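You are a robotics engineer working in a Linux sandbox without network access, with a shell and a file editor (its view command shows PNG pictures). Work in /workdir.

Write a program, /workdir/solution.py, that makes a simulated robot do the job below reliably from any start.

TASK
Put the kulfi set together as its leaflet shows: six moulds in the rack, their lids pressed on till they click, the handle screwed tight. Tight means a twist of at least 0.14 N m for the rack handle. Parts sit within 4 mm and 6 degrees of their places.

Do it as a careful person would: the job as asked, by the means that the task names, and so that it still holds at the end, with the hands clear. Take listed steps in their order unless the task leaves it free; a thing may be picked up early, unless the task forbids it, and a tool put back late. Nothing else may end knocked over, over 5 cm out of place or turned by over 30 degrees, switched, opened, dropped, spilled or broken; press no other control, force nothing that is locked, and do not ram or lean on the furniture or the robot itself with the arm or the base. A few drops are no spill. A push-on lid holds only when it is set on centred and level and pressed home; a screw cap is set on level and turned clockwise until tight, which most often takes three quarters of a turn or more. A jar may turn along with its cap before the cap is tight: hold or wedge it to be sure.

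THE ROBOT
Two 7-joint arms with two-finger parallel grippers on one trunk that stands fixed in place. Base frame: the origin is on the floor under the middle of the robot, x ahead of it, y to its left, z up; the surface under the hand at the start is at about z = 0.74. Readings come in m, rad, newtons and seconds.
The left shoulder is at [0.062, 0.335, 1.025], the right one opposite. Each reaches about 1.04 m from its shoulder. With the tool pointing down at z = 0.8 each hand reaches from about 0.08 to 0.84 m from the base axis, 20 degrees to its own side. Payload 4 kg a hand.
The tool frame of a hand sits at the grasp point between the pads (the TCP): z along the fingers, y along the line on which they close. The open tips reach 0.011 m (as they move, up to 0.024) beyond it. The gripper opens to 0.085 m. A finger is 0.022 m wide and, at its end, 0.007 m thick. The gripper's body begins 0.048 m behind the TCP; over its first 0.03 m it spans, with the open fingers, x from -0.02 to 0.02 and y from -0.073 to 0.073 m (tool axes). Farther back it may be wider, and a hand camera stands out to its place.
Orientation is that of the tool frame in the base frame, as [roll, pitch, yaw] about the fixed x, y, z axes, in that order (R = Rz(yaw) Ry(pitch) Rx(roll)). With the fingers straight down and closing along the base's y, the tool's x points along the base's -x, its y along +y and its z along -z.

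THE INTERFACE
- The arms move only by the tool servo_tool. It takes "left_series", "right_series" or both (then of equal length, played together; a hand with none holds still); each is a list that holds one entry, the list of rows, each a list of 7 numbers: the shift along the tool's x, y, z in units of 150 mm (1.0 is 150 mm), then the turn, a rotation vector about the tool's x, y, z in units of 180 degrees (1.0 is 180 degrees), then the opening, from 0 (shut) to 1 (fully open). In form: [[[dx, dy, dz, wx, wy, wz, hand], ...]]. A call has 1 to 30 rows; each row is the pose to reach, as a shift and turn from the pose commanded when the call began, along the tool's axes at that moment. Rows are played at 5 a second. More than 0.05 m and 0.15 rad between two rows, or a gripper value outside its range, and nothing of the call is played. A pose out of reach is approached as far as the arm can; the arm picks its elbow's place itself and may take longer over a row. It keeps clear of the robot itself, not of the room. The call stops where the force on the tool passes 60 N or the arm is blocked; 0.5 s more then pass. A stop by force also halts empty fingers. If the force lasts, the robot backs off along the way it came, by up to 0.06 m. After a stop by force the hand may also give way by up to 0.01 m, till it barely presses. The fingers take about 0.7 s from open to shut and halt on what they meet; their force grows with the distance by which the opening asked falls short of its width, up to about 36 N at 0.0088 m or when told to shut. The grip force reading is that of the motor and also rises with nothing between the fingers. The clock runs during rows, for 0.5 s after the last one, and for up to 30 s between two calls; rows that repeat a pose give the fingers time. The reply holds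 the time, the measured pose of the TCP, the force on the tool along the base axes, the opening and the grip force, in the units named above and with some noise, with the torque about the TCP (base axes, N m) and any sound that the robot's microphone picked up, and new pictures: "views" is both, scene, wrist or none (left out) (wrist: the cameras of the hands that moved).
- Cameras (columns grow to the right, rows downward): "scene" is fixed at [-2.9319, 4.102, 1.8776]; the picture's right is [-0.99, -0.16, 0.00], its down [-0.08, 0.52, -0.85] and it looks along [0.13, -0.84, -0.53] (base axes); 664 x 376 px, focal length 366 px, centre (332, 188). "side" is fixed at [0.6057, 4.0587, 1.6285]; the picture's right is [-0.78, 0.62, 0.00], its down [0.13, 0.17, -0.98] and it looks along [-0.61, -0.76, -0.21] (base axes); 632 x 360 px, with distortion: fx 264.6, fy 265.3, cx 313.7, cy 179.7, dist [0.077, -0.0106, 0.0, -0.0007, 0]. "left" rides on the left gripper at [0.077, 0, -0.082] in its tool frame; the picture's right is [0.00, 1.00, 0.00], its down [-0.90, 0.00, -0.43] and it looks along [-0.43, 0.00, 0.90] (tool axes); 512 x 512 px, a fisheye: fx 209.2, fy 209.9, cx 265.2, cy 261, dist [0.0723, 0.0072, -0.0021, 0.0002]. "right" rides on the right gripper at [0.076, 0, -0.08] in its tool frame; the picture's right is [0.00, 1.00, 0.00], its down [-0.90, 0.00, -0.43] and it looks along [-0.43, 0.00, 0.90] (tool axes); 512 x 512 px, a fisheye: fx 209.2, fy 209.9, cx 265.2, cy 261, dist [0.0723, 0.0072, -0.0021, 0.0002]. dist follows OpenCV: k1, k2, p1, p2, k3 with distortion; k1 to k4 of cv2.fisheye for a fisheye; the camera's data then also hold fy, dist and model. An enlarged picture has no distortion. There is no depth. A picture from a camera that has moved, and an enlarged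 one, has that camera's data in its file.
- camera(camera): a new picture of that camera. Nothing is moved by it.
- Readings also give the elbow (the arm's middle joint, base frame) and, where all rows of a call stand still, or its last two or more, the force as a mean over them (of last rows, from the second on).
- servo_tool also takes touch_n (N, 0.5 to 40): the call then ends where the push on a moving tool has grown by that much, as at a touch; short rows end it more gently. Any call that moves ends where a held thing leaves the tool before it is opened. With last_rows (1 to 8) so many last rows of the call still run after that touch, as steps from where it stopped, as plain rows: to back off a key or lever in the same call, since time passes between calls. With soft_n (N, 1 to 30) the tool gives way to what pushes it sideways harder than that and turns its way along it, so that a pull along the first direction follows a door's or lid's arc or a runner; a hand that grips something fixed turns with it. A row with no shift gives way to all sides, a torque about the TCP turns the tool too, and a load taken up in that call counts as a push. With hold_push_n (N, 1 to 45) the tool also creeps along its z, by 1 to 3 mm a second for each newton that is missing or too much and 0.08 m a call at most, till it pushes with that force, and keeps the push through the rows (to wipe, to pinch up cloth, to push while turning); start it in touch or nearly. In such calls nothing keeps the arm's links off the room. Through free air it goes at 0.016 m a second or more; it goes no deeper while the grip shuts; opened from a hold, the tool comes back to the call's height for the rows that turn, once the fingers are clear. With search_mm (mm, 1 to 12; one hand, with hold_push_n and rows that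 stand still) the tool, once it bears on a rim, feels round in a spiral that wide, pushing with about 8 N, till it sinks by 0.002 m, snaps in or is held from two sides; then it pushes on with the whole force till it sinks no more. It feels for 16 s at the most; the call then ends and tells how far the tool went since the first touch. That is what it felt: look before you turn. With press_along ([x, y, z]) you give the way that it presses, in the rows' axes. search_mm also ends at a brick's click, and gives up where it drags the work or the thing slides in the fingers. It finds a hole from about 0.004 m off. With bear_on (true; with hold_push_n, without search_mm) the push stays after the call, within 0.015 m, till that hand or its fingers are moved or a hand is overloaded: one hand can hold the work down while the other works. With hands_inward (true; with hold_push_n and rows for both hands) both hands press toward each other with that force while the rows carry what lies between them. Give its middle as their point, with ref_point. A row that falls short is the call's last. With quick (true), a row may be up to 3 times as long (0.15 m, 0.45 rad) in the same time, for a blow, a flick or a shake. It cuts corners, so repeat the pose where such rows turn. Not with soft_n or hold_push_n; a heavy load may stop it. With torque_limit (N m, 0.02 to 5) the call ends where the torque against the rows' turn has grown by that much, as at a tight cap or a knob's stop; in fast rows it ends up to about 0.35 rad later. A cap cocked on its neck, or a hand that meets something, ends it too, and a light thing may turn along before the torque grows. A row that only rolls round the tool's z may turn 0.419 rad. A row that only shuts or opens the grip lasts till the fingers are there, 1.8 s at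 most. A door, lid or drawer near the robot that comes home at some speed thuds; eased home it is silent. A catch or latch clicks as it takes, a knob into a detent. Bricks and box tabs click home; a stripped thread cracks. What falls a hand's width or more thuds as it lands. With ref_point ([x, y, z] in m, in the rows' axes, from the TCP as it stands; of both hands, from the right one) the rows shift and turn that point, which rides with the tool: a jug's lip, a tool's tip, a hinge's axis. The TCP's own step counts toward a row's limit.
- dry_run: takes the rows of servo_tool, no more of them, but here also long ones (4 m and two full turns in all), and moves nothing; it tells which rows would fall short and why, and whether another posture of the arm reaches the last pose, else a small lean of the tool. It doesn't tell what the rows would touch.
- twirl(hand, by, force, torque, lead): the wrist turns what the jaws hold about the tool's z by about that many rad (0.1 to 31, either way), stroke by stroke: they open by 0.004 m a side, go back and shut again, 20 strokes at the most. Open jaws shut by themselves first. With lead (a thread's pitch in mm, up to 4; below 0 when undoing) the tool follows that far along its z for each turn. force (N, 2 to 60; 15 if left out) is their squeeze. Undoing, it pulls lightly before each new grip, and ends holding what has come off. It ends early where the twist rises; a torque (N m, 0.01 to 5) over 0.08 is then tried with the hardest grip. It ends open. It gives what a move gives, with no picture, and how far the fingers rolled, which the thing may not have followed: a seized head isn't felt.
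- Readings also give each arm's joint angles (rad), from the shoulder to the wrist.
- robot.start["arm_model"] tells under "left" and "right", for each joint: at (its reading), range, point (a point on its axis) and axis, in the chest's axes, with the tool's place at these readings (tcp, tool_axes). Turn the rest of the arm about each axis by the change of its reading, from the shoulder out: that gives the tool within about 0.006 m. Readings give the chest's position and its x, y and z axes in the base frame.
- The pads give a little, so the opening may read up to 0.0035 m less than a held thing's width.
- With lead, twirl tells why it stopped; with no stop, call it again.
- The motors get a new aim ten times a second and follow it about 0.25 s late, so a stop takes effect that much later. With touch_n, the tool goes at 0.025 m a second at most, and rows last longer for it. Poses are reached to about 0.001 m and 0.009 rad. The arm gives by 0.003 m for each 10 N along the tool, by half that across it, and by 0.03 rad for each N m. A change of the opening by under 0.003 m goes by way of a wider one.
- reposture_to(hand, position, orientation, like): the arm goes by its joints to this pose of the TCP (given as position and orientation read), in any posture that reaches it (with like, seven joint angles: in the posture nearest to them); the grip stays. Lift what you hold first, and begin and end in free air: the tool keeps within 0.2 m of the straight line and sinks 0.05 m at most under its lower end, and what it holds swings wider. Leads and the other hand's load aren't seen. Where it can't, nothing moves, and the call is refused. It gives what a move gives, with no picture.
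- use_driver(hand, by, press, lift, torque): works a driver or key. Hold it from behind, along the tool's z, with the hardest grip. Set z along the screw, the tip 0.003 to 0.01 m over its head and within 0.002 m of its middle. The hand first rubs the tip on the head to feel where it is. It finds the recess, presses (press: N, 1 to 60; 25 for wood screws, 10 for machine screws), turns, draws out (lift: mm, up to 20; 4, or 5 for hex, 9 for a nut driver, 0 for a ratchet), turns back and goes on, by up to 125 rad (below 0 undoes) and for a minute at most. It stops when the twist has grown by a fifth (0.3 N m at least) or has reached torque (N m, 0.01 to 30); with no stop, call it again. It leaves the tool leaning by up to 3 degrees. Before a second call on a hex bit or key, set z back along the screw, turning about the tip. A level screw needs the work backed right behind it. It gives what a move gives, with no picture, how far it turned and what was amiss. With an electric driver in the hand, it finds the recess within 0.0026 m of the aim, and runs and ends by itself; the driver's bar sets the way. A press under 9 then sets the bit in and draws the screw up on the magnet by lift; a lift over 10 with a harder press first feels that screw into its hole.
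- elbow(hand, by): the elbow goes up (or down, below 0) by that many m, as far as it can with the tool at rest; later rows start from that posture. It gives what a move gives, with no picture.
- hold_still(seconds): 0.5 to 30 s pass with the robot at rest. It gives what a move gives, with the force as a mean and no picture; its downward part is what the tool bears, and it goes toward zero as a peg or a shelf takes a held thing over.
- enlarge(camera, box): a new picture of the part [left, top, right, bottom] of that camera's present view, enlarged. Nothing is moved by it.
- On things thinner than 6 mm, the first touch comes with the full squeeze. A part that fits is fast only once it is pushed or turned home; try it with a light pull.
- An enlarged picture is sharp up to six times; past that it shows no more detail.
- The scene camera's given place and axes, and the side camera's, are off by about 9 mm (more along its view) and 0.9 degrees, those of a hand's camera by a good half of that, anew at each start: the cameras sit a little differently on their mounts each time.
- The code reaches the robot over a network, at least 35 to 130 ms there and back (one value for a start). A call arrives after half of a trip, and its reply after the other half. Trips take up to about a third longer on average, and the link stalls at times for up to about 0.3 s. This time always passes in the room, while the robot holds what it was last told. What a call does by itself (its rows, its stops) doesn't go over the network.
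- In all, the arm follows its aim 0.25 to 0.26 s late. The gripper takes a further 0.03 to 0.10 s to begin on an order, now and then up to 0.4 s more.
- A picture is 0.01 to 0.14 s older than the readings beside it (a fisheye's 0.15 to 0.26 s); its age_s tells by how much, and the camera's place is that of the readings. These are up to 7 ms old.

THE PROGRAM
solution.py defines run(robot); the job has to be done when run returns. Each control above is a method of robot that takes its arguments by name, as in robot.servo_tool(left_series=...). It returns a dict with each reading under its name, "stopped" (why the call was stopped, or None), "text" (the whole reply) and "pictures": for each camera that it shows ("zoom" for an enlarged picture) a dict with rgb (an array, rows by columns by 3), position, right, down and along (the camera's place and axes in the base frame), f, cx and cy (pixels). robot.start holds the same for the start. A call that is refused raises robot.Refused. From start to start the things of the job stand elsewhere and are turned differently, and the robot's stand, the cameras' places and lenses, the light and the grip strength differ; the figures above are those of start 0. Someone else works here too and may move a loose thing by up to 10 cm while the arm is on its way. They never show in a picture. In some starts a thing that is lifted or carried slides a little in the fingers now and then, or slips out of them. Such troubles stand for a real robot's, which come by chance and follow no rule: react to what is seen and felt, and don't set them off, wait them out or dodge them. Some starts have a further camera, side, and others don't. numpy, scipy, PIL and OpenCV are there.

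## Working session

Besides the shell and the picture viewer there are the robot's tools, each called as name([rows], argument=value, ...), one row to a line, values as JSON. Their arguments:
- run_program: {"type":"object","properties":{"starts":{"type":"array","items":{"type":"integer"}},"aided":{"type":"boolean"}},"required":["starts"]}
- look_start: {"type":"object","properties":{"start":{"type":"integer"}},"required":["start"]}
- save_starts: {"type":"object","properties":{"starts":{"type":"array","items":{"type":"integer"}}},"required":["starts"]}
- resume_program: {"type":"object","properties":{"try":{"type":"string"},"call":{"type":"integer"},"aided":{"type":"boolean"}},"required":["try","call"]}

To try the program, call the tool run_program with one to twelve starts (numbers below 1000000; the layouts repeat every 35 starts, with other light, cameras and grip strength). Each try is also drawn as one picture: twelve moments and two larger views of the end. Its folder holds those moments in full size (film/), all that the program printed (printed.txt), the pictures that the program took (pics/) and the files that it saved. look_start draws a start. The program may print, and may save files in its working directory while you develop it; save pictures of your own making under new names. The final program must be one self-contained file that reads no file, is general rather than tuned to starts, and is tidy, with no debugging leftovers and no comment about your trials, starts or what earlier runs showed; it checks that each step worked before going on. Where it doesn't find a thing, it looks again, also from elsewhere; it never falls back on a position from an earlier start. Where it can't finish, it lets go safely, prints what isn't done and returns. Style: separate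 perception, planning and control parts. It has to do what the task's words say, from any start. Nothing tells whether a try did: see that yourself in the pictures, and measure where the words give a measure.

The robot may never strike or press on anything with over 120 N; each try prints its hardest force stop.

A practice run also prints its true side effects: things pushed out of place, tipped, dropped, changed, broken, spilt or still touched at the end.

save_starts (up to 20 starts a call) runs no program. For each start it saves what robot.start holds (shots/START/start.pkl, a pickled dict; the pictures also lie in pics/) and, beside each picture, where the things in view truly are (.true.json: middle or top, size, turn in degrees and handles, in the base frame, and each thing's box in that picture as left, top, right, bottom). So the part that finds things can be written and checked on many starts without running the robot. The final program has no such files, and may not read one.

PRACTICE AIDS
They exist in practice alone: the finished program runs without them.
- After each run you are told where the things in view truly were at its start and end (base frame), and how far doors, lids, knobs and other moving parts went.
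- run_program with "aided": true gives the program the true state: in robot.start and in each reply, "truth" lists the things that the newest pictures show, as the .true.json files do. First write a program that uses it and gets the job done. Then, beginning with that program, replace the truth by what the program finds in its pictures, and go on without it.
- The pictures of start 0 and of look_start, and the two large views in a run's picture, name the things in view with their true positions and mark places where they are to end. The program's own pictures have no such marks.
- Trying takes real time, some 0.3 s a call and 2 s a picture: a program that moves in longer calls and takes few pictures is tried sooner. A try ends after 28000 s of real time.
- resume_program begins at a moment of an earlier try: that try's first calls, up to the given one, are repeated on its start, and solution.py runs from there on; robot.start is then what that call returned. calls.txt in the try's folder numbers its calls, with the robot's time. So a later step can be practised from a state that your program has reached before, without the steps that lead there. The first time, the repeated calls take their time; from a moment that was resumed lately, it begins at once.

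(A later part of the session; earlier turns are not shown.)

```bash
cd /workdir && sed -n 1,700p solution.py
```

```text
"""Puts the kulfi set together: six moulds into the rack, their lids on, the handle screwed tight.

The file has four parts: the shapes of the things, perception, planning and control.
Lengths are in m, angles in rad and forces in N, in the base frame unless said otherwise.
"""
from contextlib import suppress
from dataclasses import dataclass, field, replace
from functools import cached_property, lru_cache, partial
from itertools import product

import cv2
import numpy as np
from scipy import ndimage
from scipy.optimize import least_squares
from scipy.spatial.distance import cdist
from scipy.spatial.transform import Rotation

# ======================================================================================
# Geometry and the shapes of the things
# ======================================================================================

EAST, NORTH, UP = np.eye(3)
TABLE = 0.74
SURELY_TABLE = 0.32    # nearer to the robot than this, the table may end
HANDS = ("right", "left")
SPINS = np.radians(np.arange(0, 360, 15))

# The leaflet's steps 3 to 5; seen from above the colours also follow anticlockwise in this order.
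COLOURS = ("green", "yellow", "pink")

PLATE_RADIUS, PLATE_HEIGHT, PLATE_THICKNESS = 0.086, 0.054, 0.002
RING_RADIUS, HOLE_RADIUS = 0.058, 0.0152
MOULD_SEAT, LID_SEAT = 0.004, 0.0815
STUD_RADIUS, STUD_HEIGHT, THREAD_LENGTH, THREAD_ANGLE = 0.004, 0.012, 0.008, 6.4 * 2 * np.pi
MOULD_LENGTH, MOULD_RADIUS = 0.086, 0.0175
LID_HEIGHT, LID_RADIUS = 0.015, 0.0215
HANDLE_LENGTH, KNOB_RADIUS = 0.086, 0.016
LEAFLET_WIDTH, LEAFLET_HEIGHT, LEAFLET_LEAN = 0.42, 0.265, 0.47

# Every part is turned about its z. It is a list of convex pieces, each a list of (height, radius).
SHAPES = {
    "mould": [[(0.0, 0.0053), (0.0018, 0.007), (0.073, MOULD_RADIUS), (MOULD_LENGTH, MOULD_RADIUS)]],
    "lid": [[(0.0, LID_RADIUS), (0.0135, LID_RADIUS), (LID_HEIGHT, 0.020)]],
    "handle": [[(0.062, KNOB_RADIUS), (0.084, KNOB_RADIUS), (HANDLE_LENGTH, 0.0145)],
               [(0.015, 0.006), (0.062, 0.006)],
               [(0.0, 0.014), (0.002, 0.014), (0.015, 0.006)]],
    "rack": [[(PLATE_HEIGHT - PLATE_THICKNESS, PLATE_RADIUS), (PLATE_HEIGHT, PLATE_RADIUS)],
             [(PLATE_HEIGHT, STUD_RADIUS), (PLATE_HEIGHT + STUD_HEIGHT, STUD_RADIUS)]],
}
# On its side: the slope of a part's axis and the height of its middle.
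LYING = {"mould": (0.118, 0.0122), "lid": (0.0, LID_RADIUS), "handle": (0.03, 0.0153)}


def unit(v):
    v = np.asarray(v, float)
    return v / np.maximum(np.linalg.norm(v, axis=-1, keepdims=True), 1e-12)


def level(heading):
    """The horizontal direction(s) of that heading."""
    heading = np.asarray(heading, float)
    return np.stack([np.cos(heading), np.sin(heading), np.zeros_like(heading)], -1)


def heading_of(v):
    return np.arctan2(v[1], v[0])


def turn(vector):
    return Rotation.from_rotvec(vector).as_matrix()


def axes_from(z, x):
    """Axes whose z is the given one and whose x is as near as can be to the given one."""
    z = unit(z)
    x = unit(x - z * (x @ z))
    return np.stack([x, np.cross(z, x), z], 1)


@dataclass(frozen=True, eq=False)
class Pose:
    p: np.ndarray
    R: np.ndarray = field(default_factory=lambda: np.eye(3))

    def __matmul__(self, other):
        return Pose(self.p + self.R @ other.p, self.R @ other.R)

    def inverse(self):
        return Pose(-self.R.T @ self.p, self.R.T)

    def place(self, points):
        return self.p + np.asarray(points) @ self.R.T

    def shifted(self, by):
        return Pose(self.p + by, self.R)

    def turned(self, vector, about):
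        spin = turn(vector)
        return Pose(about + spin @ (self.p - about), spin @ self.R)

    def toward(self, other, share):
        spin = Rotation.from_matrix(other.R @ self.R.T).as_rotvec()
        return Pose(self.p + share * (other.p - self.p), turn(share * spin) @ self.R)

    def angle_to(self, other):
        return Rotation.from_matrix(other.R @ self.R.T).magnitude()

    @property
    def axis(self):
        return self.R[:, 2]


@dataclass(eq=False)
class Part:
    """A thing of the set. Its pose sits at the mould's tip, the lid's rim or the handle's or rack's foot."""
    kind: str
    pose: Pose
    colour: str = ""

    @property
    def name(self):
        return f"{self.colour} {self.kind}".strip()

    @property
    def middle(self):
        return self.along(max(h for piece in SHAPES[self.kind] for h, _ in piece) / 2)

    def moved(self, by):
        """The part carried along by a pose."""
        return replace(self, pose=by @ self.pose)

    def along(self, height):
        return self.pose.p + height * self.pose.axis

    def pieces(self, count):
        """For each convex piece, points on its circles."""
        ring = level(np.arange(count) * 2 * np.pi / count)
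        return [self.pose.place(np.vstack([r * ring + h * UP for h, r in piece])) for piece in SHAPES[self.kind]]


def sloping(kind, middle, heading, slope, colour=""):
    """A part with its middle at that point and its top toward that heading, raised by the slope."""
    part = Part(kind, Pose(np.zeros(3), turn(heading * UP) @ turn((np.pi / 2 - slope) * NORTH)), colour)
    return part.moved(Pose(middle - part.middle))


def lying(kind, x, y, heading, colour=""):
    slope, height = LYING[kind]
    return sloping(kind, [x, y, TABLE + height], heading, slope, colour)


def standing(kind, x, y, heading=0.0, colour=""):
    return Part(kind, Pose(np.array([x, y, TABLE]), turn(heading * UP)), colour)


def upturned(part):
    return replace(part, pose=part.pose.turned(np.pi * part.pose.R[:, 0], part.middle))


def posts_of(part):
    """Upright posts (x, y, radius, top) that cover a part."""
    posts = []
    for piece in SHAPES[part.kind]:
        heights, radii = np.transpose(piece)
        lean = np.linalg.norm(part.pose.axis[:2])
        count = 2 + int(max(lean, -part.pose.axis[2]) * np.ptp(heights) / 0.008)
        for height in np.linspace(heights[0], heights[-1], count):
            middle, radius = part.along(height), np.interp(height, heights, radii)
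            posts.append([*middle[:2], radius, middle[2] + lean * radius])
    return posts


def overlap(part, other):
    """Whether two parts overlap as seen from above."""
    a, b = np.array(posts_of(part)), np.array(posts_of(other))
    return (cdist(a[:, :2], b[:, :2]) < a[:, None, 2] + b[:, 2] - 0.006).any()


def coincide(part, other):
    return part.kind == other.kind and np.linalg.norm(part.middle - other.middle) < 0.008


def hole_offset(hole):
    return RING_RADIUS * level(hole * np.pi / 3)


@dataclass(eq=False)
class Rack:
    """The rack and what its holes hold: nothing, an open "mould" or one with its "lid". Hole 0 is for green."""
    plate: Part
    holes: tuple = ("",) * 6
    turned: float = None    # the angle by which the handle has been screwed in, once it is on the stud

    def seat(self, kind, hole=None):
        """That part in its place on the rack; the handle as it stands on the stud before it is turned."""
        height = {"mould": MOULD_SEAT, "lid": LID_SEAT, "handle": PLATE_HEIGHT + THREAD_LENGTH}[kind]
        offset = height * UP + (0 if hole is None else hole_offset(hole))
        return Part(kind, self.plate.pose @ Pose(offset), COLOURS[hole % 3] if kind == "lid" else "")

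    def bears(self, part):
        """Whether a loose part is on the rack, in one of its holes or leaning on it."""
        return part.middle[2] > TABLE + 0.03 and overlap(part, self.plate)

    def filled(self, hole, content):
        return replace(self, holes=(*self.holes[:hole], content, *self.holes[hole + 1:]))

    @cached_property
    def handle(self):
        if self.turned is None:
            return None
        return self.seat("handle").moved(Pose(-UP * THREAD_LENGTH * min(1, self.turned / THREAD_ANGLE)))

    def parts(self):
        moulds = [self.seat("mould", hole) for hole, content in enumerate(self.holes) if content]
        lids = [self.seat("lid", hole) for hole, content in enumerate(self.holes) if content == "lid"]
        return [self.plate, *moulds, *lids] + [self.handle] * (self.handle is not None)


@dataclass(eq=False)
class Scene:
    """What is known of the table. The leaflet's pose sits in the middle of its foot, with x away from the robot.

    The doubted parts are those that a survey found, and that a closer look or a grip didn't bear out.
    """
    wall: float = None
    leaflet: Pose = None
    rack: Rack = None
    loose: list = field(default_factory=list)
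    doubted: list = field(default_factory=list)
    clutter: np.ndarray = field(default_factory=lambda: np.zeros((0, 3)))

    def parts(self):
        return (self.rack.parts() if self.rack else []) + self.loose


def fingertip(width):
    """How far the fingertips reach beyond the TCP; the fingers swing forward as they shut."""
    return np.sqrt(0.0572 ** 2 - (width / 2 - 0.0049) ** 2) - 0.0322


def finger_boxes(width):
    """The gripper as boxes [x0, x1, y0, y1, z0, z1] in the tool frame."""
    tip, half = fingertip(width), width / 2
    side = np.array([[-0.011, 0.011, half, half + 0.008, tip - 0.02, tip],
                     [-0.011, 0.011, half, half + 0.0135, tip - 0.0375, tip - 0.02],
                     [-0.0195, 0.0195, half, half + 0.031, tip - 0.056, tip - 0.036],
                     [-0.0195, 0.0195, 0.7 * half, max(half + 0.033, 0.056), -0.047, tip - 0.055]])
    other_side = side[:, [0, 1, 3, 2, 4, 5]] * [1, 1, -1, -1, 1, 1]
    palm = max(half + 0.033, 0.066)
    return np.vstack([side, other_side, [-0.0195, 0.0195, -palm, palm, -0.10, -0.046]])


WRIST_BOXES = np.array([[-0.038, 0.038, -0.034, 0.034, -0.19, -0.098],    # the gripper's base
                        [-0.053, -0.03, -0.017, 0.017, -0.116, -0.08],    # the box on its back
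                        [0.06, 0.10, -0.016, 0.016, -0.12, -0.083],       # the camera
                        [0.04, 0.077, -0.046, 0.046, -0.168, -0.143]])    # the ledge behind the camera


# ======================================================================================
# Perception
# ======================================================================================

class View:
    """A picture of a hand's camera. The mount is that camera's error: a shift and a turn in its own axes."""

    def __init__(self, picture, mount, tool, width, table=None, load=None):
        self.picture, self.tool, self.width, self.load = picture, tool, width, load
        self.image = cv2.GaussianBlur(picture["rgb"].astype(np.float32), (0, 0), 0.7)
        self.remount(mount)
        self.table = self.table_colour() if table is None else table

    def remount(self, mount):
        stated = Pose(np.array(self.picture["position"]),
                      np.stack([self.picture[k] for k in ("right", "down", "along")], 1))
        self.camera = stated @ Pose(mount[:3], turn(mount[3:]))
        self.eye, self.mount = self.camera.p, mount
        return self

    def project(self, points):
        return project(self.picture, (points - self.eye) @ self.camera.R)

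    def sample(self, pixels, image=None):
        pixels = pixels.astype(np.float32)
        return cv2.remap(self.image if image is None else image, pixels[..., 0], pixels[..., 1],
                         cv2.INTER_LINEAR, borderMode=cv2.BORDER_REPLICATE)

    def table_colour(self):
        """The logarithm of the table's colour round the camera's foot."""
        points = np.stack(np.meshgrid(*[np.linspace(-0.3, 0.3, 40)] * 2, [0]), -1)[:, :, 0] + [*self.eye[:2], TABLE]
        use = self.shows(points) & (points[..., 0] > SURELY_TABLE) & (points[..., 1] > -0.46)
        if use.sum() < 20:
            return np.median(np.log(self.image + 4), (0, 1))
        return np.median(np.log(self.sample(self.project(points))[use] + 4), 0)

    def tone(self, points):
        """Brightness, redness and blueness against the table's, for a sheet of points."""
        red, green, blue = np.moveaxis(np.log(self.sample(self.project(points)) + 4) - self.table, 2, 0)
        return np.dstack([(red + green + blue) / 3, red - green, blue - (red + green) / 2]).astype(np.float32)

    def shows(self, points, margin=0.001):
        """Which points lie inside the picture and not behind the gripper or its load."""
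        pixels = self.project(points)
        rows, columns = self.image.shape[:2]
        seen = (pixels.min(-1) > 3) & (pixels[..., 0] < columns - 4) & (pixels[..., 1] < rows - 4)
        if "dist" in self.picture:
            seen &= np.linalg.norm(pixels - [self.picture["cx"], self.picture["cy"]], axis=-1) < 0.475 * columns
        to_tool = self.tool.inverse()
        eye = to_tool.place(self.eye)
        rays = to_tool.place(points) - eye
        rays = np.where(np.abs(rays) < 1e-9, 1e-9, rays)
        for box in finger_boxes(self.width):
            a, b = (box[0::2] - margin - eye) / rays, (box[1::2] + margin - eye) / rays
            enter, leave = np.minimum(a, b).max(-1), np.maximum(a, b).min(-1)
            seen &= (enter > np.minimum(leave, 1)) | (leave < 0)
        for piece in self.load.moved(self.tool).pieces(12) if self.load else []:
            seen &= ~hidden_by(self, hull_of(self, piece), points, 0.006)
        return seen


def project(lens, points):
    """Pixels of points that are given in the camera's own axes."""
    if "dist" in lens:
        radius = np.maximum(np.hypot(points[..., 0], points[..., 1]), 1e-9)
        angle = np.arctan2(radius, points[..., 2])
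        scale = angle * np.polyval([*lens["dist"][::-1], 1], angle ** 2) / radius
    else:
        scale = 1 / np.maximum(points[..., 2], 1e-3)
    focal = [lens["f"], lens.get("fy", lens["f"])]
    return points[..., :2] * scale[..., None] * focal + [lens["cx"] - 0.5, lens["cy"] - 0.5]


# ---------------------------------------------------------------- outlines of the parts

def hull_of(view, points):
    """The corners of the outline of a convex set of points, in order."""
    toward = axes_from(points.mean(0) - view.eye, np.array([0.6, 0.7, 0.4]))
    local = (points - view.eye) @ toward
    flat = (local[:, :2] / np.maximum(local[:, 2:], 1e-3)).astype(np.float32)
    return points[cv2.convexHull(flat, returnPoints=False)[:, 0]]


def hidden_by(view, hull, points, slack):
    """Which points lie behind that outline, or less than the slack beside it."""
    rays, corners = points - view.eye, hull - view.eye
    walls = unit(np.cross(corners, np.roll(corners, -1, 0)))
    walls *= np.sign(walls @ corners.mean(0))[:, None]
    return (rays @ walls.T).min(-1) > -slack


def strung(corners, spacing, sight=UP):
    """Points along a closed polygon, evenly spaced as seen along a line of sight, and its direction at each."""
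    sides = np.roll(corners, -1, 0) - corners
    lengths = np.linalg.norm(np.cross(sides, sight), axis=1)
    ends = np.cumsum(lengths)
    at = np.arange(spacing / 2, ends[-1], spacing)
    k = np.searchsorted(ends, at)
    return corners[k] + sides[k] * (1 - (ends[k] - at) / lengths[k])[:, None], unit(sides[k])
< truncated lines 358-417 >
...nes = self.pixels[:, None] + steps[:, None] * self.normals[:, None]
        strips = np.stack([view.sample(lines + s * tangents[:, None]) for s in (-1.5, 0, 1.5)])
        colours = strips.mean(0)
        across = np.linalg.norm(colours[:, 3:] - colours[:, :-3], axis=2) / 1.5
        lengthwise = np.linalg.norm(strips[2] - strips[0], axis=2)[:, 1:-2] / 3
        contrast = across / (0.02 * colours.mean(2)[:, 1:-2] + 1.5)
        before, here, after = across[:, :-2], across[:, 1:-1], across[:, 2:]
        peak = (here >= before) & (here > after) & (here > 1.5 * lengthwise[:, 1:-1])
        self.steps = steps[2:-3] + 0.25
        self.offsets = self.steps + 0.25 * (before - after) / np.minimum(before - 2 * here + after, -1e-6)
        self.strength = peak * (contrast ** 2 / (contrast ** 2 + 1))[:, 1:-1]

    def votes(self, shifts, blur):
        """The support for each row of shifts, a shift being a number of pixels for each point."""
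        near = np.zeros_like(self.strength)
        for step in np.arange(-int(4 * blur), int(4 * blur) + 1):
            near = np.maximum(near, np.roll(self.strength, step, 1) * np.exp(-0.5 * (step / 2 / blur) ** 2))
        index = np.rint((shifts - self.steps[0]) * 2).astype(int)
        inside = (index >= 0) & (index < len(self.steps))
        return (near[np.arange(len(near)), np.clip(index, 0, len(self.steps) - 1)] * inside).sum(1)

    def nearest(self, blur):
        """For each point the offset of its best edge, and a weight for it."""
        weights = self.strength * np.exp(-0.5 * (self.steps / blur) ** 2)
        rows, best = np.arange(len(weights)), weights.argmax(1)
        return np.where(weights.max(1) > 0, self.offsets[rows, best], 0), weights[rows, best]


def fit(views, parts, play, axes=np.eye(3), pivot=None, covers=()):
    """Moves the parts, as one body, onto the edges in the views.

    The play tells how far they may be off: three shifts and three turns in the given axes, about the pivot.
    Returns the moved parts and the share of their outline that lies on edges.
    """
    play = np.asarray(play, float)
    free = np.flatnonzero(play)
    basis = (np.kron(np.eye(2), axes) * play)[:, free]
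    pivot = parts[0].middle if pivot is None else pivot
    random = np.random.default_rng(0)
    total, support = np.zeros(len(free)), 0.0
    for span in (1, 0.6, 0.3, 0.12, 0, 0, 0):
        searches, slopes = [], []
        for view in views:
            points, ahead = outline(view, parts, covers)
            if len(points) < 12:
                continue
            moves = basis[:3].T[:, None] + np.cross(basis[3:].T[:, None], points - pivot)
            drift = (view.project(points + 1e-3 * moves) - view.project(points)) / 1e-3
            reach = min(60, 3 + span * np.linalg.norm(drift, axis=(0, 2)).max())
            searches.append(EdgeSearch(view, points, ahead, reach))
            slopes.append((drift * searches[-1].normals).sum(2))
        if not searches:
            return parts, 0.0
        J = np.hstack(slopes)
        if span:
            tries = np.vstack([np.zeros(len(free)), random.uniform(-span, span, (3000, len(free)))])
            blur = max(0.8, span * np.abs(J).mean() * 0.06 * len(free))
            votes = sum(search.votes(tries @ slope, blur) for search, slope in zip(searches, slopes))
            step = tries[(votes / J.shape[1] - 0.01 * ((total + tries) ** 2).sum(1)).argmax()]
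        else:
            offsets, weights = np.hstack([search.nearest(1.0) for search in searches])
            step = np.linalg.solve((J * weights) @ J.T + 4 * np.eye(len(free)), (J * weights) @ offsets - 4 * total)
            support = weights.mean()
        total += step
        move = basis @ step
        parts = [replace(part, pose=part.pose.turned(move[3:], pivot).shifted(move[:3])) for part in parts]
        pivot = pivot + move[:3]
    return parts, support


def calibrate(views, rack):
    """The camera's mount that makes all these views of the bare rack agree, and the poorest view's support."""
    def rack_at(x):
        return standing("rack", *x[:3])

    def misses(x):
        pose = rack_at(x).pose
        rows = [np.sqrt(weights) * ((view.remount(x[3:]).project(pose.place(local)) - edges) * normals).sum(1)
                for view, (local, edges, normals, weights) in zip(views, matches)]
        return np.concatenate([*rows, x[3:] / np.repeat([0.005, 0.01], 3)])

    x = np.r_[rack.pose.p[:2], heading_of(rack.pose.R[:, 0]), np.zeros(6)]
    racks = [fit([view.remount(x[3:])], [rack], [0.02, 0.02, 0, 0, 0, 0.08])[0] for view in views]
    racks = [fit([view], seen, [0.003, 0.003, 0.012, 0.02, 0.02, 0.03])[0][0] for view, seen in zip(views, racks)]
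    for _ in range(3):
        matches = []
        for view, seen in zip(views, racks):
            points, ahead = outline(view, [seen])
            if len(points) < 50:
                return x[3:], rack, 0.0
            search = EdgeSearch(view, points, ahead, 3)
            offsets, weights = search.nearest(1.2)
            matches.append((seen.pose.inverse().place(points), search.pixels + offsets[:, None] * search.normals,
                            search.normals, weights))
        x = least_squares(misses, x, x_scale=1e-3, loss="soft_l1", f_scale=0.5).x
        misses(x)
        racks = [rack_at(x)] * len(views)
    return x[3:], rack_at(x), min(match[3].mean() for match in matches)


# ---------------------------------------------------------------- the table seen from above

CELL = 0.002
GRID = np.stack(np.meshgrid(np.arange(0.16, 1.08, CELL), np.arange(-0.72, 0.50, CELL), indexing="ij"), -1)


class TopView:
    """Views laid flat at some height and blended; the steeper a view looks down on a cell, the more it counts.

    For each cell it holds the tone, the edge as edges_in gives it, and the sum of the views' weights.
    """

    def __init__(self, views, height):
        points, sums = np.dstack([GRID, np.full(GRID.shape[:2], TABLE + height)]), 0
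        for view in views:
            shown = cv2.erode(view.shows(points[::4, ::4], 0.005).astype(np.uint8), None)
            shown = cv2.resize(shown, GRID.shape[1::-1], interpolation=cv2.INTER_NEAREST)
            weight, tone = np.float32(shown * unit(view.eye - points)[..., 2] ** 6), view.tone(points)
            sums += weight[..., None] * np.dstack([tone, edges_in(tone), np.ones_like(weight)])
        self.weight = sums[..., 5]
        self.tone, self.edges = np.split(sums[..., :5] / (sums[..., 5:] + 0.005), [3], axis=2)


def edges_in(image):
    """The directions of an image's edges as unit vectors of the doubled angle, shorter where an edge is faint."""
    down, right = (cv2.Sobel(image, -1, *order) / 8 for order in ((0, 1), (1, 0)))
    doubled = np.dstack([(down ** 2 - right ** 2).sum(2), 2 * (down * right).sum(2)])
    return doubled / ((down ** 2 + right ** 2).sum(2, keepdims=True) + 0.03 ** 2)


def peaks(score, floor, count, apart):
    """The cells of the highest peaks of a map."""
    high = (score == ndimage.maximum_filter(score, int(apart / CELL))) & (score > floor)
    return [tuple(cell) for cell in np.argwhere(high)[np.argsort(-score[high])[:count]]]


def plan_of(part):
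    """A part's edges as they are seen from far above: points and directions."""
    rings = []
    for piece in part.pieces(36):
        corners = cv2.convexHull(piece[:, :2].astype(np.float32), returnPoints=False)[:, 0]
        rings.append(strung(piece[corners] * [1, 1, 0], 0.001))
    return tuple(np.vstack(column) for column in zip(*rings))


def at_cells(layer, points):
    """A map's values under these points."""
    cells = np.rint((points[..., :2] - GRID[0, 0]) / CELL).astype(int).clip(0, np.array(GRID.shape[:2]) - 1)
    return layer[cells[..., 0], cells[..., 1]]


def match_plan(edges, plan, step, span):
    """For each cell, how well the plan matches the edges there at the best of some headings, and that heading."""
    best, best_heading = np.zeros((2, *GRID.shape[:2]))
    x, y, columns, rows = cv2.boundingRect(edges.any(2).astype(np.uint8))
    window = np.s_[y:y + rows + 1, x:x + columns + 1]
    for heading in np.radians(np.arange(-span / 2, span / 2, step)):
        points, ahead = (column @ turn(heading * UP).T for column in plan)
        cells = np.rint(points[:, :2] / CELL).astype(int)
        half = np.abs(cells).max(0) + 2
        stencil = np.zeros((*(2 * half + 1), 2), np.float32)
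        doubled = np.stack([ahead[:, 1] ** 2 - ahead[:, 0] ** 2, -2 * ahead[:, 0] * ahead[:, 1]], 1)
        np.add.at(stencil, tuple((cells + half).T), doubled / len(points))
        stencil = cv2.GaussianBlur(stencil, (0, 0), 0.6)
        score = sum(cv2.filter2D(edges[window][..., k], -1, stencil[..., k], borderType=cv2.BORDER_CONSTANT)
                    for k in (0, 1))
        best_heading[window][score > best[window]] = heading
        best[window] = np.maximum(best[window], score)
    return best, best_heading


def match_circle(top, radius):
    return match_plan(top.edges, circle(standing("rack", 0, 0), np.zeros(3), radius, 0.001)[:2], 1, 1)[0]


def steepest(views, point, count=2):
    """The views that look down on the point most steeply, among those that show it."""
    shown = [view for view in views if view.shows(point[None], 0.004)[0]]
    return sorted(shown, key=lambda view: -unit(view.eye - point)[2])[:count]


def find_wall(views):
    """The y of the dark seam where the table meets the wall on the right, or None."""
    top = TopView(views, 0)
    seam = ndimage.gaussian_filter(top.tone[..., 0], (3, 1.5), order=(0, 2))
    seam += 0.2 * ndimage.gaussian_filter(top.tone[..., 2], (3, 3), order=(0, 1))
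    seam[ndimage.minimum_filter(top.weight, 9) < 0.02] = 0
    rows = (GRID[:, 0, 0] > 0.3) & (GRID[:, 0, 0] < 0.75)
    score = np.median(ndimage.maximum_filter1d(seam[rows], 3, axis=1), axis=0) * (GRID[0, :, 1] < -0.35)
    return GRID[0, score.argmax(), 1] if score.max() > 0.002 else None


def find_leaflet(views):
    """The leaflet's pose, from the straight edge of its foot with bare table before it and paper behind, or None."""
    top = TopView(views, 0.003)
    along = np.arange(-LEAFLET_WIDTH / 2, LEAFLET_WIDTH / 2, 0.001)[:, None] * NORTH
    score, heading = match_plan(top.edges, (along, np.tile(NORTH, (len(along), 1))), 1, 20)
    paper = ndimage.uniform_filter(top.tone[..., 2].clip(0, 0.15), (7, int(LEAFLET_WIDTH / CELL)))
    score *= (np.roll(paper, -7, 0) - np.roll(paper, 9, 0)).clip(0)
    score *= (np.abs(GRID[..., 0] - 0.8) < 0.2) & (GRID[..., 1] < 0.2)
    cells = peaks(score, 0.01, 1, 0.05)
    return Pose(np.array([*GRID[cells[0]], TABLE]), turn(heading[cells[0]] * UP)) if cells else None


def on_leaflet(leaflet, points):
    """Which of these points lie where the leaflet stands or where it hides the table."""
    if leaflet is None:
        return np.zeros(points.shape[:-1], bool)
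    x, y, _ = np.moveaxis(leaflet.inverse().place(points), -1, 0)
    return (x > -0.008) & (np.abs(y) < LEAFLET_WIDTH / 2 + 0.01 + 0.15 * x)


# ---------------------------------------------------------------- finding the parts

WHITE = (-0.09, 0.2)    # the redness and blueness of white against the table
LID_HUES = {"green": (-0.45, 0.12), "yellow": (0.15, 0.2), "pink": (1.38, 0.1)}    # each with its least strength
SET = {"mould": 6, "green lid": 2, "yellow lid": 2, "pink lid": 2, "handle": 1}
# The share of a part's outline that must lie on edges: where it is expected, to be worth a close look, to be certain.
SEEN, LIKELY, SURE = 0.38, 0.45, 0.55


def likeness(tone, colour):
    """How clearly a tone has a lid's hue, which glare leaves as it is; less than 0 where it doesn't."""
    (hue, least), (red, blue) = LID_HUES[colour], tone[1:] - WHITE
    return red * np.sin(hue) - blue * np.cos(hue) - 3 * abs(red * np.cos(hue) + blue * np.sin(hue)) - least


def tones_in(views, part):
    """For each view that shows the part, the low, middle and high tones inside its outline."""
    points = part.pieces(16)[0]
    points = points.mean(0) + 0.55 * (points - points.mean(0))
    tones = [view.tone(points[None])[0][view.shows(points)] for view in views]
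    return [np.percentile(inside, [20, 50, 80], axis=0) for inside in tones if len(inside) >= 8]


def colour_of(views, part):
    """The lid colour that shows best inside the part's outline in any of the views, or ""."""
    return max([(0, "")] + [(likeness(tone, colour), colour) for _, tone, _ in tones_in(views, part)
                            for colour in COLOURS])[1]


def looks_like(views, part):
    """Whether the tones inside a part's outline fit its kind: even and of no other colour, or grey to black."""
    for low, tone, high in tones_in(views, part)[:1]:
        if part.kind == "lid":
            even = high[0] - low[0] < (0.5 if part.pose.axis[2] > 0.9 else 1.5)
            return even and colour_of(views, part) in ("", part.colour)
        return abs(tone[1]) < 0.2 and tone[2] > (0.04 if part.kind == "handle" and tone[0] > -1.3 else -0.12)
    return False


def shows_hollow(view, lid):
    """Whether a flat lid has its open side up. Its wall then makes edges inside the rim; its top has but a dimple."""
    face = lid.middle + LID_HEIGHT / 2 * np.sign(lid.pose.axis[2]) * lid.pose.axis
    spokes = face + (level(SPINS) @ lid.pose.R.T)[:, None] * np.arange(0.002, 0.018, 0.001)[:, None]
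    tones = view.tone(spokes)[..., 0]
    return np.median(np.ptp(tones[:, 9:], axis=1) - np.ptp(tones[:, :7], axis=1)) > 0.06


def refit(views, part, reach, covers=()):
    """The part as it rests within that reach of where it was, and its support; 0 if it looks wrong on the table."""
    if abs(part.pose.axis[2]) > 0.9:
        (part,), support = fit(views, [part], [reach, reach, 0, 0, 0, 0], covers=covers)
        if part.kind == "lid" and support and shows_hollow(views[0], part) != (part.pose.axis[2] < 0):
            part = upturned(part)
    else:
        axes = axes_from(UP, part.pose.axis)
        (part,), support = fit(views, [part], [2 * reach, reach, 0, 0, 0, 30 * reach], axes, covers=covers)
    return part, support * (part.middle[2] > TABLE + PLATE_HEIGHT or looks_like(views, part))


def refit_load(view):
    """The view's load as the fingers really hold it. It counts as slid only where that fits clearly better."""
    tool, pivot, best, bar = view.tool, view.tool.place(0.013 * UP), view.load, 0
    load, view = view.load.moved(tool), View(view.picture, view.mount, tool, view.width, view.table)
    for shift, swing, least in ((0.003, 0.04, SEEN), (0.008, 0.15, 0.6), (0.012, 0.5, 0.68)):
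        (part,), _ = fit([view], [load], [shift, 0.0015, shift, 0.02, swing, 0.02], tool.R, pivot)
        (part,), support = fit([view], [part], [0.001, 0.001, 0.001, 0.01, 0.02, 0.01], tool.R, pivot)
        if support > max(least, bar):
            best, bar = part.moved(tool.inverse()), support + 0.06
        if bar > 0.9:
            break
    return best
```

```bash
cd /workdir && sed -n 700,1060p solution.py
```

```text
def refit_rack(views, rack, reach):
    """The rack within that reach of where it was, and its support. What it holds may lean, so the plate decides."""
    (plate, *held), rough = fit(views, rack.parts(), [reach, reach, 0, 0, 0, 10 * reach], pivot=rack.plate.pose.p)
    (plate,), fine = fit(views, [plate], [0.0015, 0.0015, 0, 0, 0, 0.01], covers=held)
    return replace(rack, plate=plate), max(rough, fine)


def refit_seat(view, rack, kind, hole=None):
    """That part in its place on the rack, where it may lean a little about its foot, and its support."""
    if kind == "handle":
        part, others = rack.handle or rack.seat(kind), replace(rack, turned=None)
        play = [0.001, 0.001, 0.002, 0.04, 0.04, 0]
    else:
        part, others = rack.seat(kind, hole), rack.filled(hole, "")
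        play = [0.0005, 0.0005, 0.0005, 0.025, 0.025, 0]
    foot = (rack.seat("mould", hole) if kind == "lid" else part).pose.p
    (part,), support = fit([view], [part], play, pivot=foot, covers=others.parts())
    return part, support


def read_rack(view, rack):
    """The rack with what the view clearly shows in its holes and on its stud; else with what was there before."""
    for hole in range(6):
        supports = {kind: refit_seat(view, rack, kind, hole)[1] for kind in ("mould", "lid")}
        if max(supports.values()) > SURE:
            rack = rack.filled(hole, max(supports, key=supports.get))
    support = refit_seat(view, rack, "handle")[1]
    return replace(rack, turned=(rack.turned or 0.0) if support > (SEEN if rack.handle else SURE) else None)


def lids_astray(view, rack):
    """The holes whose lids the view doesn't show in their places."""
    fits = {hole: refit_seat(view, rack, "lid", hole) for hole in range(6)}
    return {hole for hole, (lid, support) in fits.items()
            if support < SEEN or np.linalg.norm(lid.middle - rack.seat("lid", hole).middle) > 0.0035}


def first_moved(view, scene, spot):
    """A thing of the set near the spot that the view doesn't show where it was, or None."""
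    for part in scene.loose:
        covers = [other for other in scene.parts() if other is not part]
        if np.linalg.norm(part.middle - spot) > 0.2 or not view.shows(part.pieces(12)[0]).mean() > 0.8:
            continue
        if share_in_sight(view, part, covers) > 0.8:
            support = fit([view], [part], [0.004, 0.004, 0, 0, 0, 0], covers=covers)[1]
            if support < 0.3:
                return part
    plate = scene.rack.plate
    if np.linalg.norm(plate.pose.p - spot) < 0.28 and view.shows(plate.pieces(24)[0]).mean() > 0.5:
        support = refit_rack([view], scene.rack, 0.003)[1]
        if support < 0.3:
            return plate
    return None


def find_rack(views, former):
    """The rack that was formerly so, as the view shows it that shows it best, or None."""
    rings = {"": (PLATE_HEIGHT, HOLE_RADIUS), "mould": (MOULD_SEAT + MOULD_LENGTH, MOULD_RADIUS),
             "lid": (LID_SEAT + LID_HEIGHT, LID_RADIUS)}
    found = []
    for view in views:
        rim = match_circle(TopView([view], PLATE_HEIGHT), PLATE_RADIUS)
        cells = peaks(rim, 0.15, 2, 0.05)
        maps = {content: ndimage.maximum_filter(match_circle(TopView([view], rings[content][0]), rings[content][1]), 3)
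                for content in set(former.holes) if cells}
        for cell, spin in product(cells, np.radians(np.arange(-30, 30, 1.5))):
            draft = standing("rack", *GRID[cell], heading_of(former.plate.pose.R[:, 0]) + spin)
            scores = [at_cells(maps[content], draft.pose.place(hole_offset(hole)))
                      for hole, content in enumerate(former.holes)]
            found.append((rim[cell] * np.mean(scores), view, draft))
    quality, view, draft = max(found, key=lambda entry: entry[0], default=(0, None, None))
    drafts = [([view], replace(former, plate=draft), SEEN if quality > 0.15 else SURE)] if draft else []
    drafts += [([view], former, SURE) for view in steepest(views, former.plate.along(LID_SEAT))]
    fits = [(*refit_rack(seen, draft, 0.004), least) for seen, draft, least in drafts]
    return max((entry for entry in fits if entry[1] > entry[2]), key=lambda entry: entry[1], default=[None])[0]


def work_area(scene):
    """The cells where loose parts may be."""
    points = np.dstack([GRID, np.full(GRID.shape[:2], TABLE)])
    return ((GRID[..., 0] > 0.19) & (GRID[..., 1] > scene.wall) & (GRID[..., 1] < 0.43)
            & ~on_leaflet(scene.leaflet, points)
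            & (np.linalg.norm(points - scene.rack.plate.pose.p, axis=2) > PLATE_RADIUS))


def drafts_by_plan(top, area, shape, span, floor, count):
    """Likely places of a shape, which is a part that rests at the origin."""
    score, heading = match_plan(top.edges, plan_of(shape), min(10, span), span)
    return [shape.moved(Pose(np.array([*GRID[cell], 0]), turn(heading[cell] * UP)))
            for cell in peaks(score * area, floor, count, 0.014)]


def foreign(tone):
    """Where a tone isn't that of the table, in light or in shade."""
    return (np.abs(tone[..., 1]) > 0.12) | (tone[..., 2] > 0.08) | (tone[..., 2] < -0.25)


def stands_alone(top, part):
    """Whether there is bare table round most of the part."""
    points, _ = plan_of(part)
    ring = points + 0.014 * unit(points - points.mean(0))
    return np.mean(~foreign(at_cells(top.tone, ring)) & (at_cells(top.weight, ring) > 0.02)) > 0.5


def missing(scene, loads):
    """How many parts of each name are neither in the scene nor in a hand."""
    names = [part.name for part in [*scene.parts(), *loads]]
    return {name: count - names.count(name) for name, count in SET.items() if count > names.count(name)}


def find_on_table(views, scene, wanted):
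    """Parts of these names that may lie or stand on the table, each with its support."""
    low, high, area = TopView(views, 0.013), TopView(views, HANDLE_LENGTH - 0.004), work_area(scene)
    searches = [(low, standing("lid", 0, 0), 1, 0.2, 16), (low, lying("lid", 0, 0, 0), 180, 0.3, 10),
                (high, standing("handle", 0, 0), 1, 0.1, 30), (low, lying("handle", 0, 0, 0), 360, 0.3, 10),
                (low, lying("mould", 0, 0, 0), 360, 0.22, 24), (low, upturned(standing("mould", 0, 0)), 1, 0.2, 24)]
    drafts = [draft for top, shape, *limits in searches if any(shape.kind in name for name in wanted)
              for draft in drafts_by_plan(top, area, shape, *limits)]
    found = []
    for draft in scene.loose + drafts:
        seen = steepest(views, draft.middle, 3)
        draft = replace(draft, colour=colour_of(seen, draft) if draft.kind == "lid" else "")
        if draft.name in wanted and stands_alone(low, draft) and looks_like(seen, draft):
            found.append(refit(seen[:2], draft, 0.006, scene.rack.parts()))
    return found


def stray_edges(view, known):
    """The edges in a view that the known parts don't account for, thinned to lines."""
    ridges = cv2.Canny(np.uint8(64 * np.log((view.image + 8) / 8)), 2.5, 2.5, L2gradient=True)
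    for pixel in view.project(outline(view, known, spacing=0.001)[0]):
        cv2.circle(ridges, np.rint(pixel).astype(int).tolist(), 3, 0, -1)
    return edges_in(np.log(view.image + 8)) * (ridges[..., None] > 0)


def sketch(kind):
    """A few points on the sides and rims of a part that is seen from its y, about its middle.

    Returns them with the edge's direction at each and the way that its rim faces: 1 up, -1 down, 0 on a side.
    """
    rows = []
    for piece in SHAPES[kind]:
        heights, radii = np.transpose(piece)
        for height, side in product(np.arange(heights[0] + 0.005, heights[-1], 0.01), (-1, 1)):
            rows.append([side * np.interp(height, heights, radii), 0, height, *UP, 0])
        for (height, radius), facing in ((piece[0], -1), (piece[-1], 1)):
            for x, y, _ in level(np.arange(0.3, 2 * np.pi, 0.01 / radius)) if radius > 0.01 else []:
                rows.append([radius * x, radius * y, height, -y, x, 0, facing])
    rows = np.array(rows)
    return rows[:, :3] - Part(kind, Pose(np.zeros(3))).middle, rows[:, 3:6], rows[:, 6]


def rate_poses(view, edges, kind, poses):
    """For poses that come as rows (middle, axis): the length of outline that lies on edges, and its whole length."""
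    points, ahead, facing = sketch(kind)
    middles, axes = poses[:, None, :3], poses[:, None, 3:]
    across = unit(np.cross(middles - view.eye, axes))
    frames = np.hstack([across, np.cross(across, axes), axes])
    pixels = view.project(middles + points @ frames)
    right, down = np.moveaxis(view.project(middles + (points + 0.001 * ahead) @ frames) - pixels, 2, 0)
    shown = (facing * ((view.eye - middles) * axes).sum(2) >= 0) | (points[:, 1] > 0)
    lengths, under = np.hypot(right, down) + 1e-6, view.sample(pixels, edges)
    votes = (under[..., 0] * (right ** 2 - down ** 2) - under[..., 1] * 2 * right * down) / lengths
    return np.stack([(votes * shown).sum(1), (lengths * shown).sum(1)], 1)


def drafts_by_chance(views, known, centre, kind):
    """Likely poses of a part that lies near the centre in any way; the best of many random ones are bred in rounds."""
    random, edges = np.random.default_rng(0), [stray_edges(view, known) for view in views]
    middles = centre + random.uniform(-1, 1, (150000, 3)) * [0.12, 0.12, 0.05]
    poses = np.hstack([middles, random.normal(size=middles.shape)])
    for blur, count in ((0.005, 3000), (0.004, 2000), (0.003, 1000), (0.002, 500), (0.0015, 300), (0.001, 200)):
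        poses[:, 3:], sums = unit(poses[:, 3:]), 0
        for view, sharp in zip(views, edges):
            pixels = blur * view.picture["f"] / np.linalg.norm(view.eye - centre)
            blurred = cv2.GaussianBlur(sharp, (0, 0), pixels) * np.float32(2.5 * pixels)
            blurred /= np.linalg.norm(blurred, axis=2, keepdims=True).clip(1)
            sums += np.vstack([rate_poses(view, blurred, kind, some) for some in np.array_split(poses, 40)])
        poses = poses[np.argsort(-sums[:, 0] / (sums[:, 1] + 6 * len(views)))]
        cells = np.floor(poses / blur / np.repeat([3, 100], 3))
        best = poses[np.sort(np.unique(cells, axis=0, return_index=True)[1])[:count]]
        poses = np.vstack([best, *(best + blur * random.normal(size=(29, *best.shape)) * [0.7, 0.7, 1.5, 30, 30, 30])])
    apart = np.triu(cdist(*[best * np.repeat([1, 0.025], 3)] * 2) < 0.012, 1).sum(0) == 0
    return [sloping(kind, pose[:3], heading_of(pose[3:]), np.arcsin(pose[5])) for pose in best[apart][:6]]


def find_on_rack(views, scene, wanted):
    """Parts of these names that may have fallen onto the rack or against it, each with its support."""
    def refitted(part, reach):
        axes = axes_from(part.pose.axis, UP + 0.1 * EAST)
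        (part,), support = fit(views, [part], [reach] * 3 + [30 * reach] * 2 + [0], axes, covers=scene.parts())
        return part, support

    found = []
    for kind in sorted({name.split()[-1] for name in wanted}):
        for draft in drafts_by_chance(views, scene.parts(), scene.rack.plate.along(0.08), kind):
            part, support = refitted(refitted(draft, 0.004)[0], 0.0015)
            part = replace(part, colour=colour_of(views, part) if kind == "lid" else "")
            if (part.name in wanted and share_in_sight(views[0], part, scene.parts()) > 0.4
                    and not any(coincide(part, other) for other in scene.parts())):
                found.append((part, support))
    return found


def likeliest(found, scene, wanted):
    """Of parts that come with their support, as many as are wanted of each name; and those of them that are certain."""
    def likelihood(part, support):
        among_clutter = part.middle[1] > 0.24 or part.middle[0] > 0.88
        return support - 0.1 * among_clutter - 0.15 * sum(coincide(part, other) for other in scene.doubted)

    chosen, certain = [], []
    for part, support in sorted(found, key=lambda pair: -likelihood(*pair)):
        spare = wanted[part.name] - sum(other.name == part.name for other in chosen)
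        if support > LIKELY and spare and not any(overlap(part, other) for other in chosen):
            chosen.append(part)
            certain += [part] * int(likelihood(part, support) > SURE)
    return chosen, certain


def find_clutter(views, scene):
    """Places (x, y, top) of all else that stands near the parts; it is taken to be as high as the pan support."""
    points = np.dstack([GRID, np.full(GRID.shape[:2], TABLE + 0.005)])[::5, ::5]
    weights, odd = np.zeros((2, len(views), *points.shape[:2]))
    for k, view in enumerate(views):
        top = TopView([view], 0.005)
        tone = cv2.medianBlur(np.ascontiguousarray(top.tone), 3)
        weights[k], odd[k] = top.weight[::5, ::5], cv2.dilate(foreign(tone).astype(np.uint8), None)[::5, ::5]
        for piece in [piece for part in scene.parts() for piece in part.pieces(16)]:
            footed = np.vstack([piece, piece * [1, 1, 0] + TABLE * UP])
            weights[k, hidden_by(view, hull_of(view, footed), points, 0.01)] = 0
    there = ((weights * odd).sum(0) > 0.6 * weights.sum(0) + 0.01) & (points[..., 1] > scene.wall + 0.02)
    there &= (points[..., 0] > SURELY_TABLE) & ~on_leaflet(scene.leaflet, points)
    there &= np.min([np.linalg.norm(points - part.middle, axis=2) for part in scene.parts()], 0) < 0.2
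    rays = np.array([view.eye for view in views])[weights.argmax(0)[there]] - points[there]
    return np.vstack([points[there] + rays / rays[:, 2:] * rise for rise in (0.015, 0.055)])


# ======================================================================================
# Planning
# ======================================================================================

TRAVEL_FLOOR = TABLE + 0.11    # on its way, a hand and its load stay above all that stands on the table
CAMERA_IN_TOOL, SIGHT_IN_TOOL = np.array([0.077, 0, -0.082]), unit([-0.27, 0, 0.96])
PEERING_LEAN = np.radians(48)
MAST = np.array([0.02, 0.0, 0.09, 1.6])
LEAST_WRIST_BEND, MOST_ELBOW_BEND = 0.15, 2.48    # beyond these the robot may swing its elbow out
NEAREST_LEAFLET, NEAREST_WALL = 0.80, -0.48    # assumed until they have been seen


class Kinematics:
    """An arm as the robot describes it. Postures come in rows of seven joint angles."""

    def __init__(self, model, chest):
        self.at, self.limits = np.array(model["at"]), np.array(model["range"])
        self.limits[5, 0] = LEAST_WRIST_BEND
        self.limits[3, 1] = min(self.limits[3, 1], MOST_ELBOW_BEND)
        self.axes, self.points = unit(model["axis"]), np.array(model["point"]) + chest
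        tool_axes = Rotation.from_matrix(np.array(model["tool_axes"]).T).as_matrix()
        self.tool = Pose(np.array(model["tcp"]) + chest, tool_axes)
        tcp, self.stretched, points, axes = (column[0] for column in self.forward(np.zeros((1, 7))))
        self.signs, self.shoulder = np.sign(axes.sum(1)), points[1]
        self.upper_arm, self.forearm, self.hand = np.diff([*points[[1, 3, 5], 2], tcp[2]])

    def forward(self, q):
        """For each posture the tool's place and axes, and each joint's place and axis."""
        spins = turn(((q - self.at)[..., None] * self.axes).reshape(-1, 3)).reshape(-1, 7, 3, 3)
        R, shift = np.tile(np.eye(3), (len(q), 1, 1)), np.zeros((len(q), 3))
        points, axes = [], []
        for j in range(7):
            points.append(R @ self.points[j] + shift)
            axes.append(R @ self.axes[j])
            R = R @ spins[:, j]
            shift = points[-1] - R @ self.points[j]
        return R @ self.tool.p + shift, R @ self.tool.R, np.stack(points, 1), np.stack(axes, 1)

    def pose(self, posture):
        return Pose(*(column[0] for column in self.forward(posture[None])[:2]))

    def settle(self, q, pose):
        """The postures in which the robot's own servo would reach that nearby pose, and their misses."""
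        for _ in range(4):
            p, R, points, axes = self.forward(q)
            J = np.concatenate([np.cross(axes, p[:, None] - points), axes], 2)
            miss = np.hstack([pose.p - p, Rotation.from_matrix(pose.R @ R.transpose(0, 2, 1)).as_rotvec()])
            q = q + (J @ np.linalg.solve(J.transpose(0, 2, 1) @ J + 1e-5 * np.eye(6), miss[..., None]))[..., 0]
        return q, np.abs(miss).max(1)

    def reaches(self, pose):
        span = np.linalg.norm(pose.p - self.hand * pose.axis - self.shoulder)
        return 0.27 < span < self.upper_arm + self.forearm - 0.008

    def postures(self, pose):
        """Postures that come close to the pose, with the elbow swung to various sides."""
        def euler(M):
            return np.stack([np.arctan2(M[:, 1, 2], M[:, 0, 2]), np.arccos(M[:, 2, 2].clip(-1, 1)),
                             np.arctan2(M[:, 2, 1], -M[:, 2, 0])], 1)

        if not self.reaches(pose):
            return np.zeros((0, 7))
        line = pose.p - self.hand * pose.axis - self.shoulder
        span, swivels = np.linalg.norm(line), np.linspace(-1.4, 1.4, 15)
        lift = np.arccos((self.upper_arm ** 2 + span ** 2 - self.forearm ** 2) / (2 * self.upper_arm * span))
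        upper = (np.sin(lift) * level(swivels) + np.cos(lift) * UP) @ axes_from(line, UP).T
        fore = unit(line - self.upper_arm * upper)
        hinge = unit(np.cross(upper, fore))
        shoulder = np.stack([np.cross(hinge, upper), hinge, upper], 2)
        wrist = np.stack([np.cross(hinge, fore), hinge, fore], 1) @ pose.R @ self.stretched.T
        bend = np.arccos((upper * fore).sum(1))
        q = np.column_stack([euler(shoulder), bend, euler(wrist)]) * self.signs
        return q[self.slack(q) > 0.1]

    def slack(self, q):
        return np.minimum(q - self.limits[:, 0], self.limits[:, 1] - q).min(-1)

    def balls(self, q):
        """Balls that cover the arm from the shoulder to the gripper's base: their middles and radii."""
        p, R, points, _ = self.forward(q)
        knots = [points[:, 1], points[:, 3], points[:, 5], p - 0.19 * R[:, :, 2]]
        middles = [a + share * (b - a) for a, b, count in zip(knots, knots[1:], (7, 6, 3))
                   for share in np.arange(1, count + 1) / count]
        return np.stack(middles, 1), np.repeat([0.07, 0.08, 0.054, 0.06, 0.048], [6, 1, 5, 1, 3])

    def envelope(self, posture, width):
        """Balls (x, y, z, radius) that cover the whole arm with its hand."""
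        middles, radii = self.balls(posture[None])
        groups = [(middles[0], radii), (self.shoulder - np.outer([0, 0.1, 0.2], UP), 0.07),
                  (self.pose(posture).place(hand_points(round(width, 3))[::2]), 0.003)]
        return np.vstack([np.column_stack(np.broadcast_arrays(*points.T, radius)) for points, radius in groups])


@lru_cache
def hand_points(width):
    """Points on the surface of a hand that is open to that width, in the tool frame."""
    points = []
    for box in np.vstack([finger_boxes(width), WRIST_BOXES]):
        low, high = box[0::2], box[1::2]
        grid = np.array(list(product(*[np.linspace(a, b, int((b - a) / 0.014) + 2) for a, b in zip(low, high)])))
        points.append(grid[((grid == low) | (grid == high)).any(1)])
    return np.vstack(points)


class Space:
    """What an arm has to keep clear of: the things of the scene, the mast and some balls of the other arm.

    The parts of the set may be counted on to give way by so much.
    """

    def __init__(self, scene, balls, without=None, give=0.0):
        parts = [posts_of(part) - give * np.array([0, 0, 1, 0.5]) for part in scene.parts() if part is not without]
        self.posts = np.vstack([MAST, np.insert(scene.clutter, 2, 0.008, axis=1), *parts])
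        self.wall = NEAREST_WALL if scene.wall is None else scene.wall - 0.004
        self.leaflet, self.balls = scene.leaflet, balls

    def gaps(self, points):
        """The distance of each point from the nearest thing above the table; negative inside of one."""
        flat = points.reshape(-1, 3)
        low, high = flat.min(0), flat.max(0)
        x, y, z = self.leaflet.inverse().place(flat).T if self.leaflet else (flat - [NEAREST_LEAFLET, 0, TABLE]).T
        beside = np.abs(y) - (LEAFLET_WIDTH / 2 if self.leaflet else np.inf)
```

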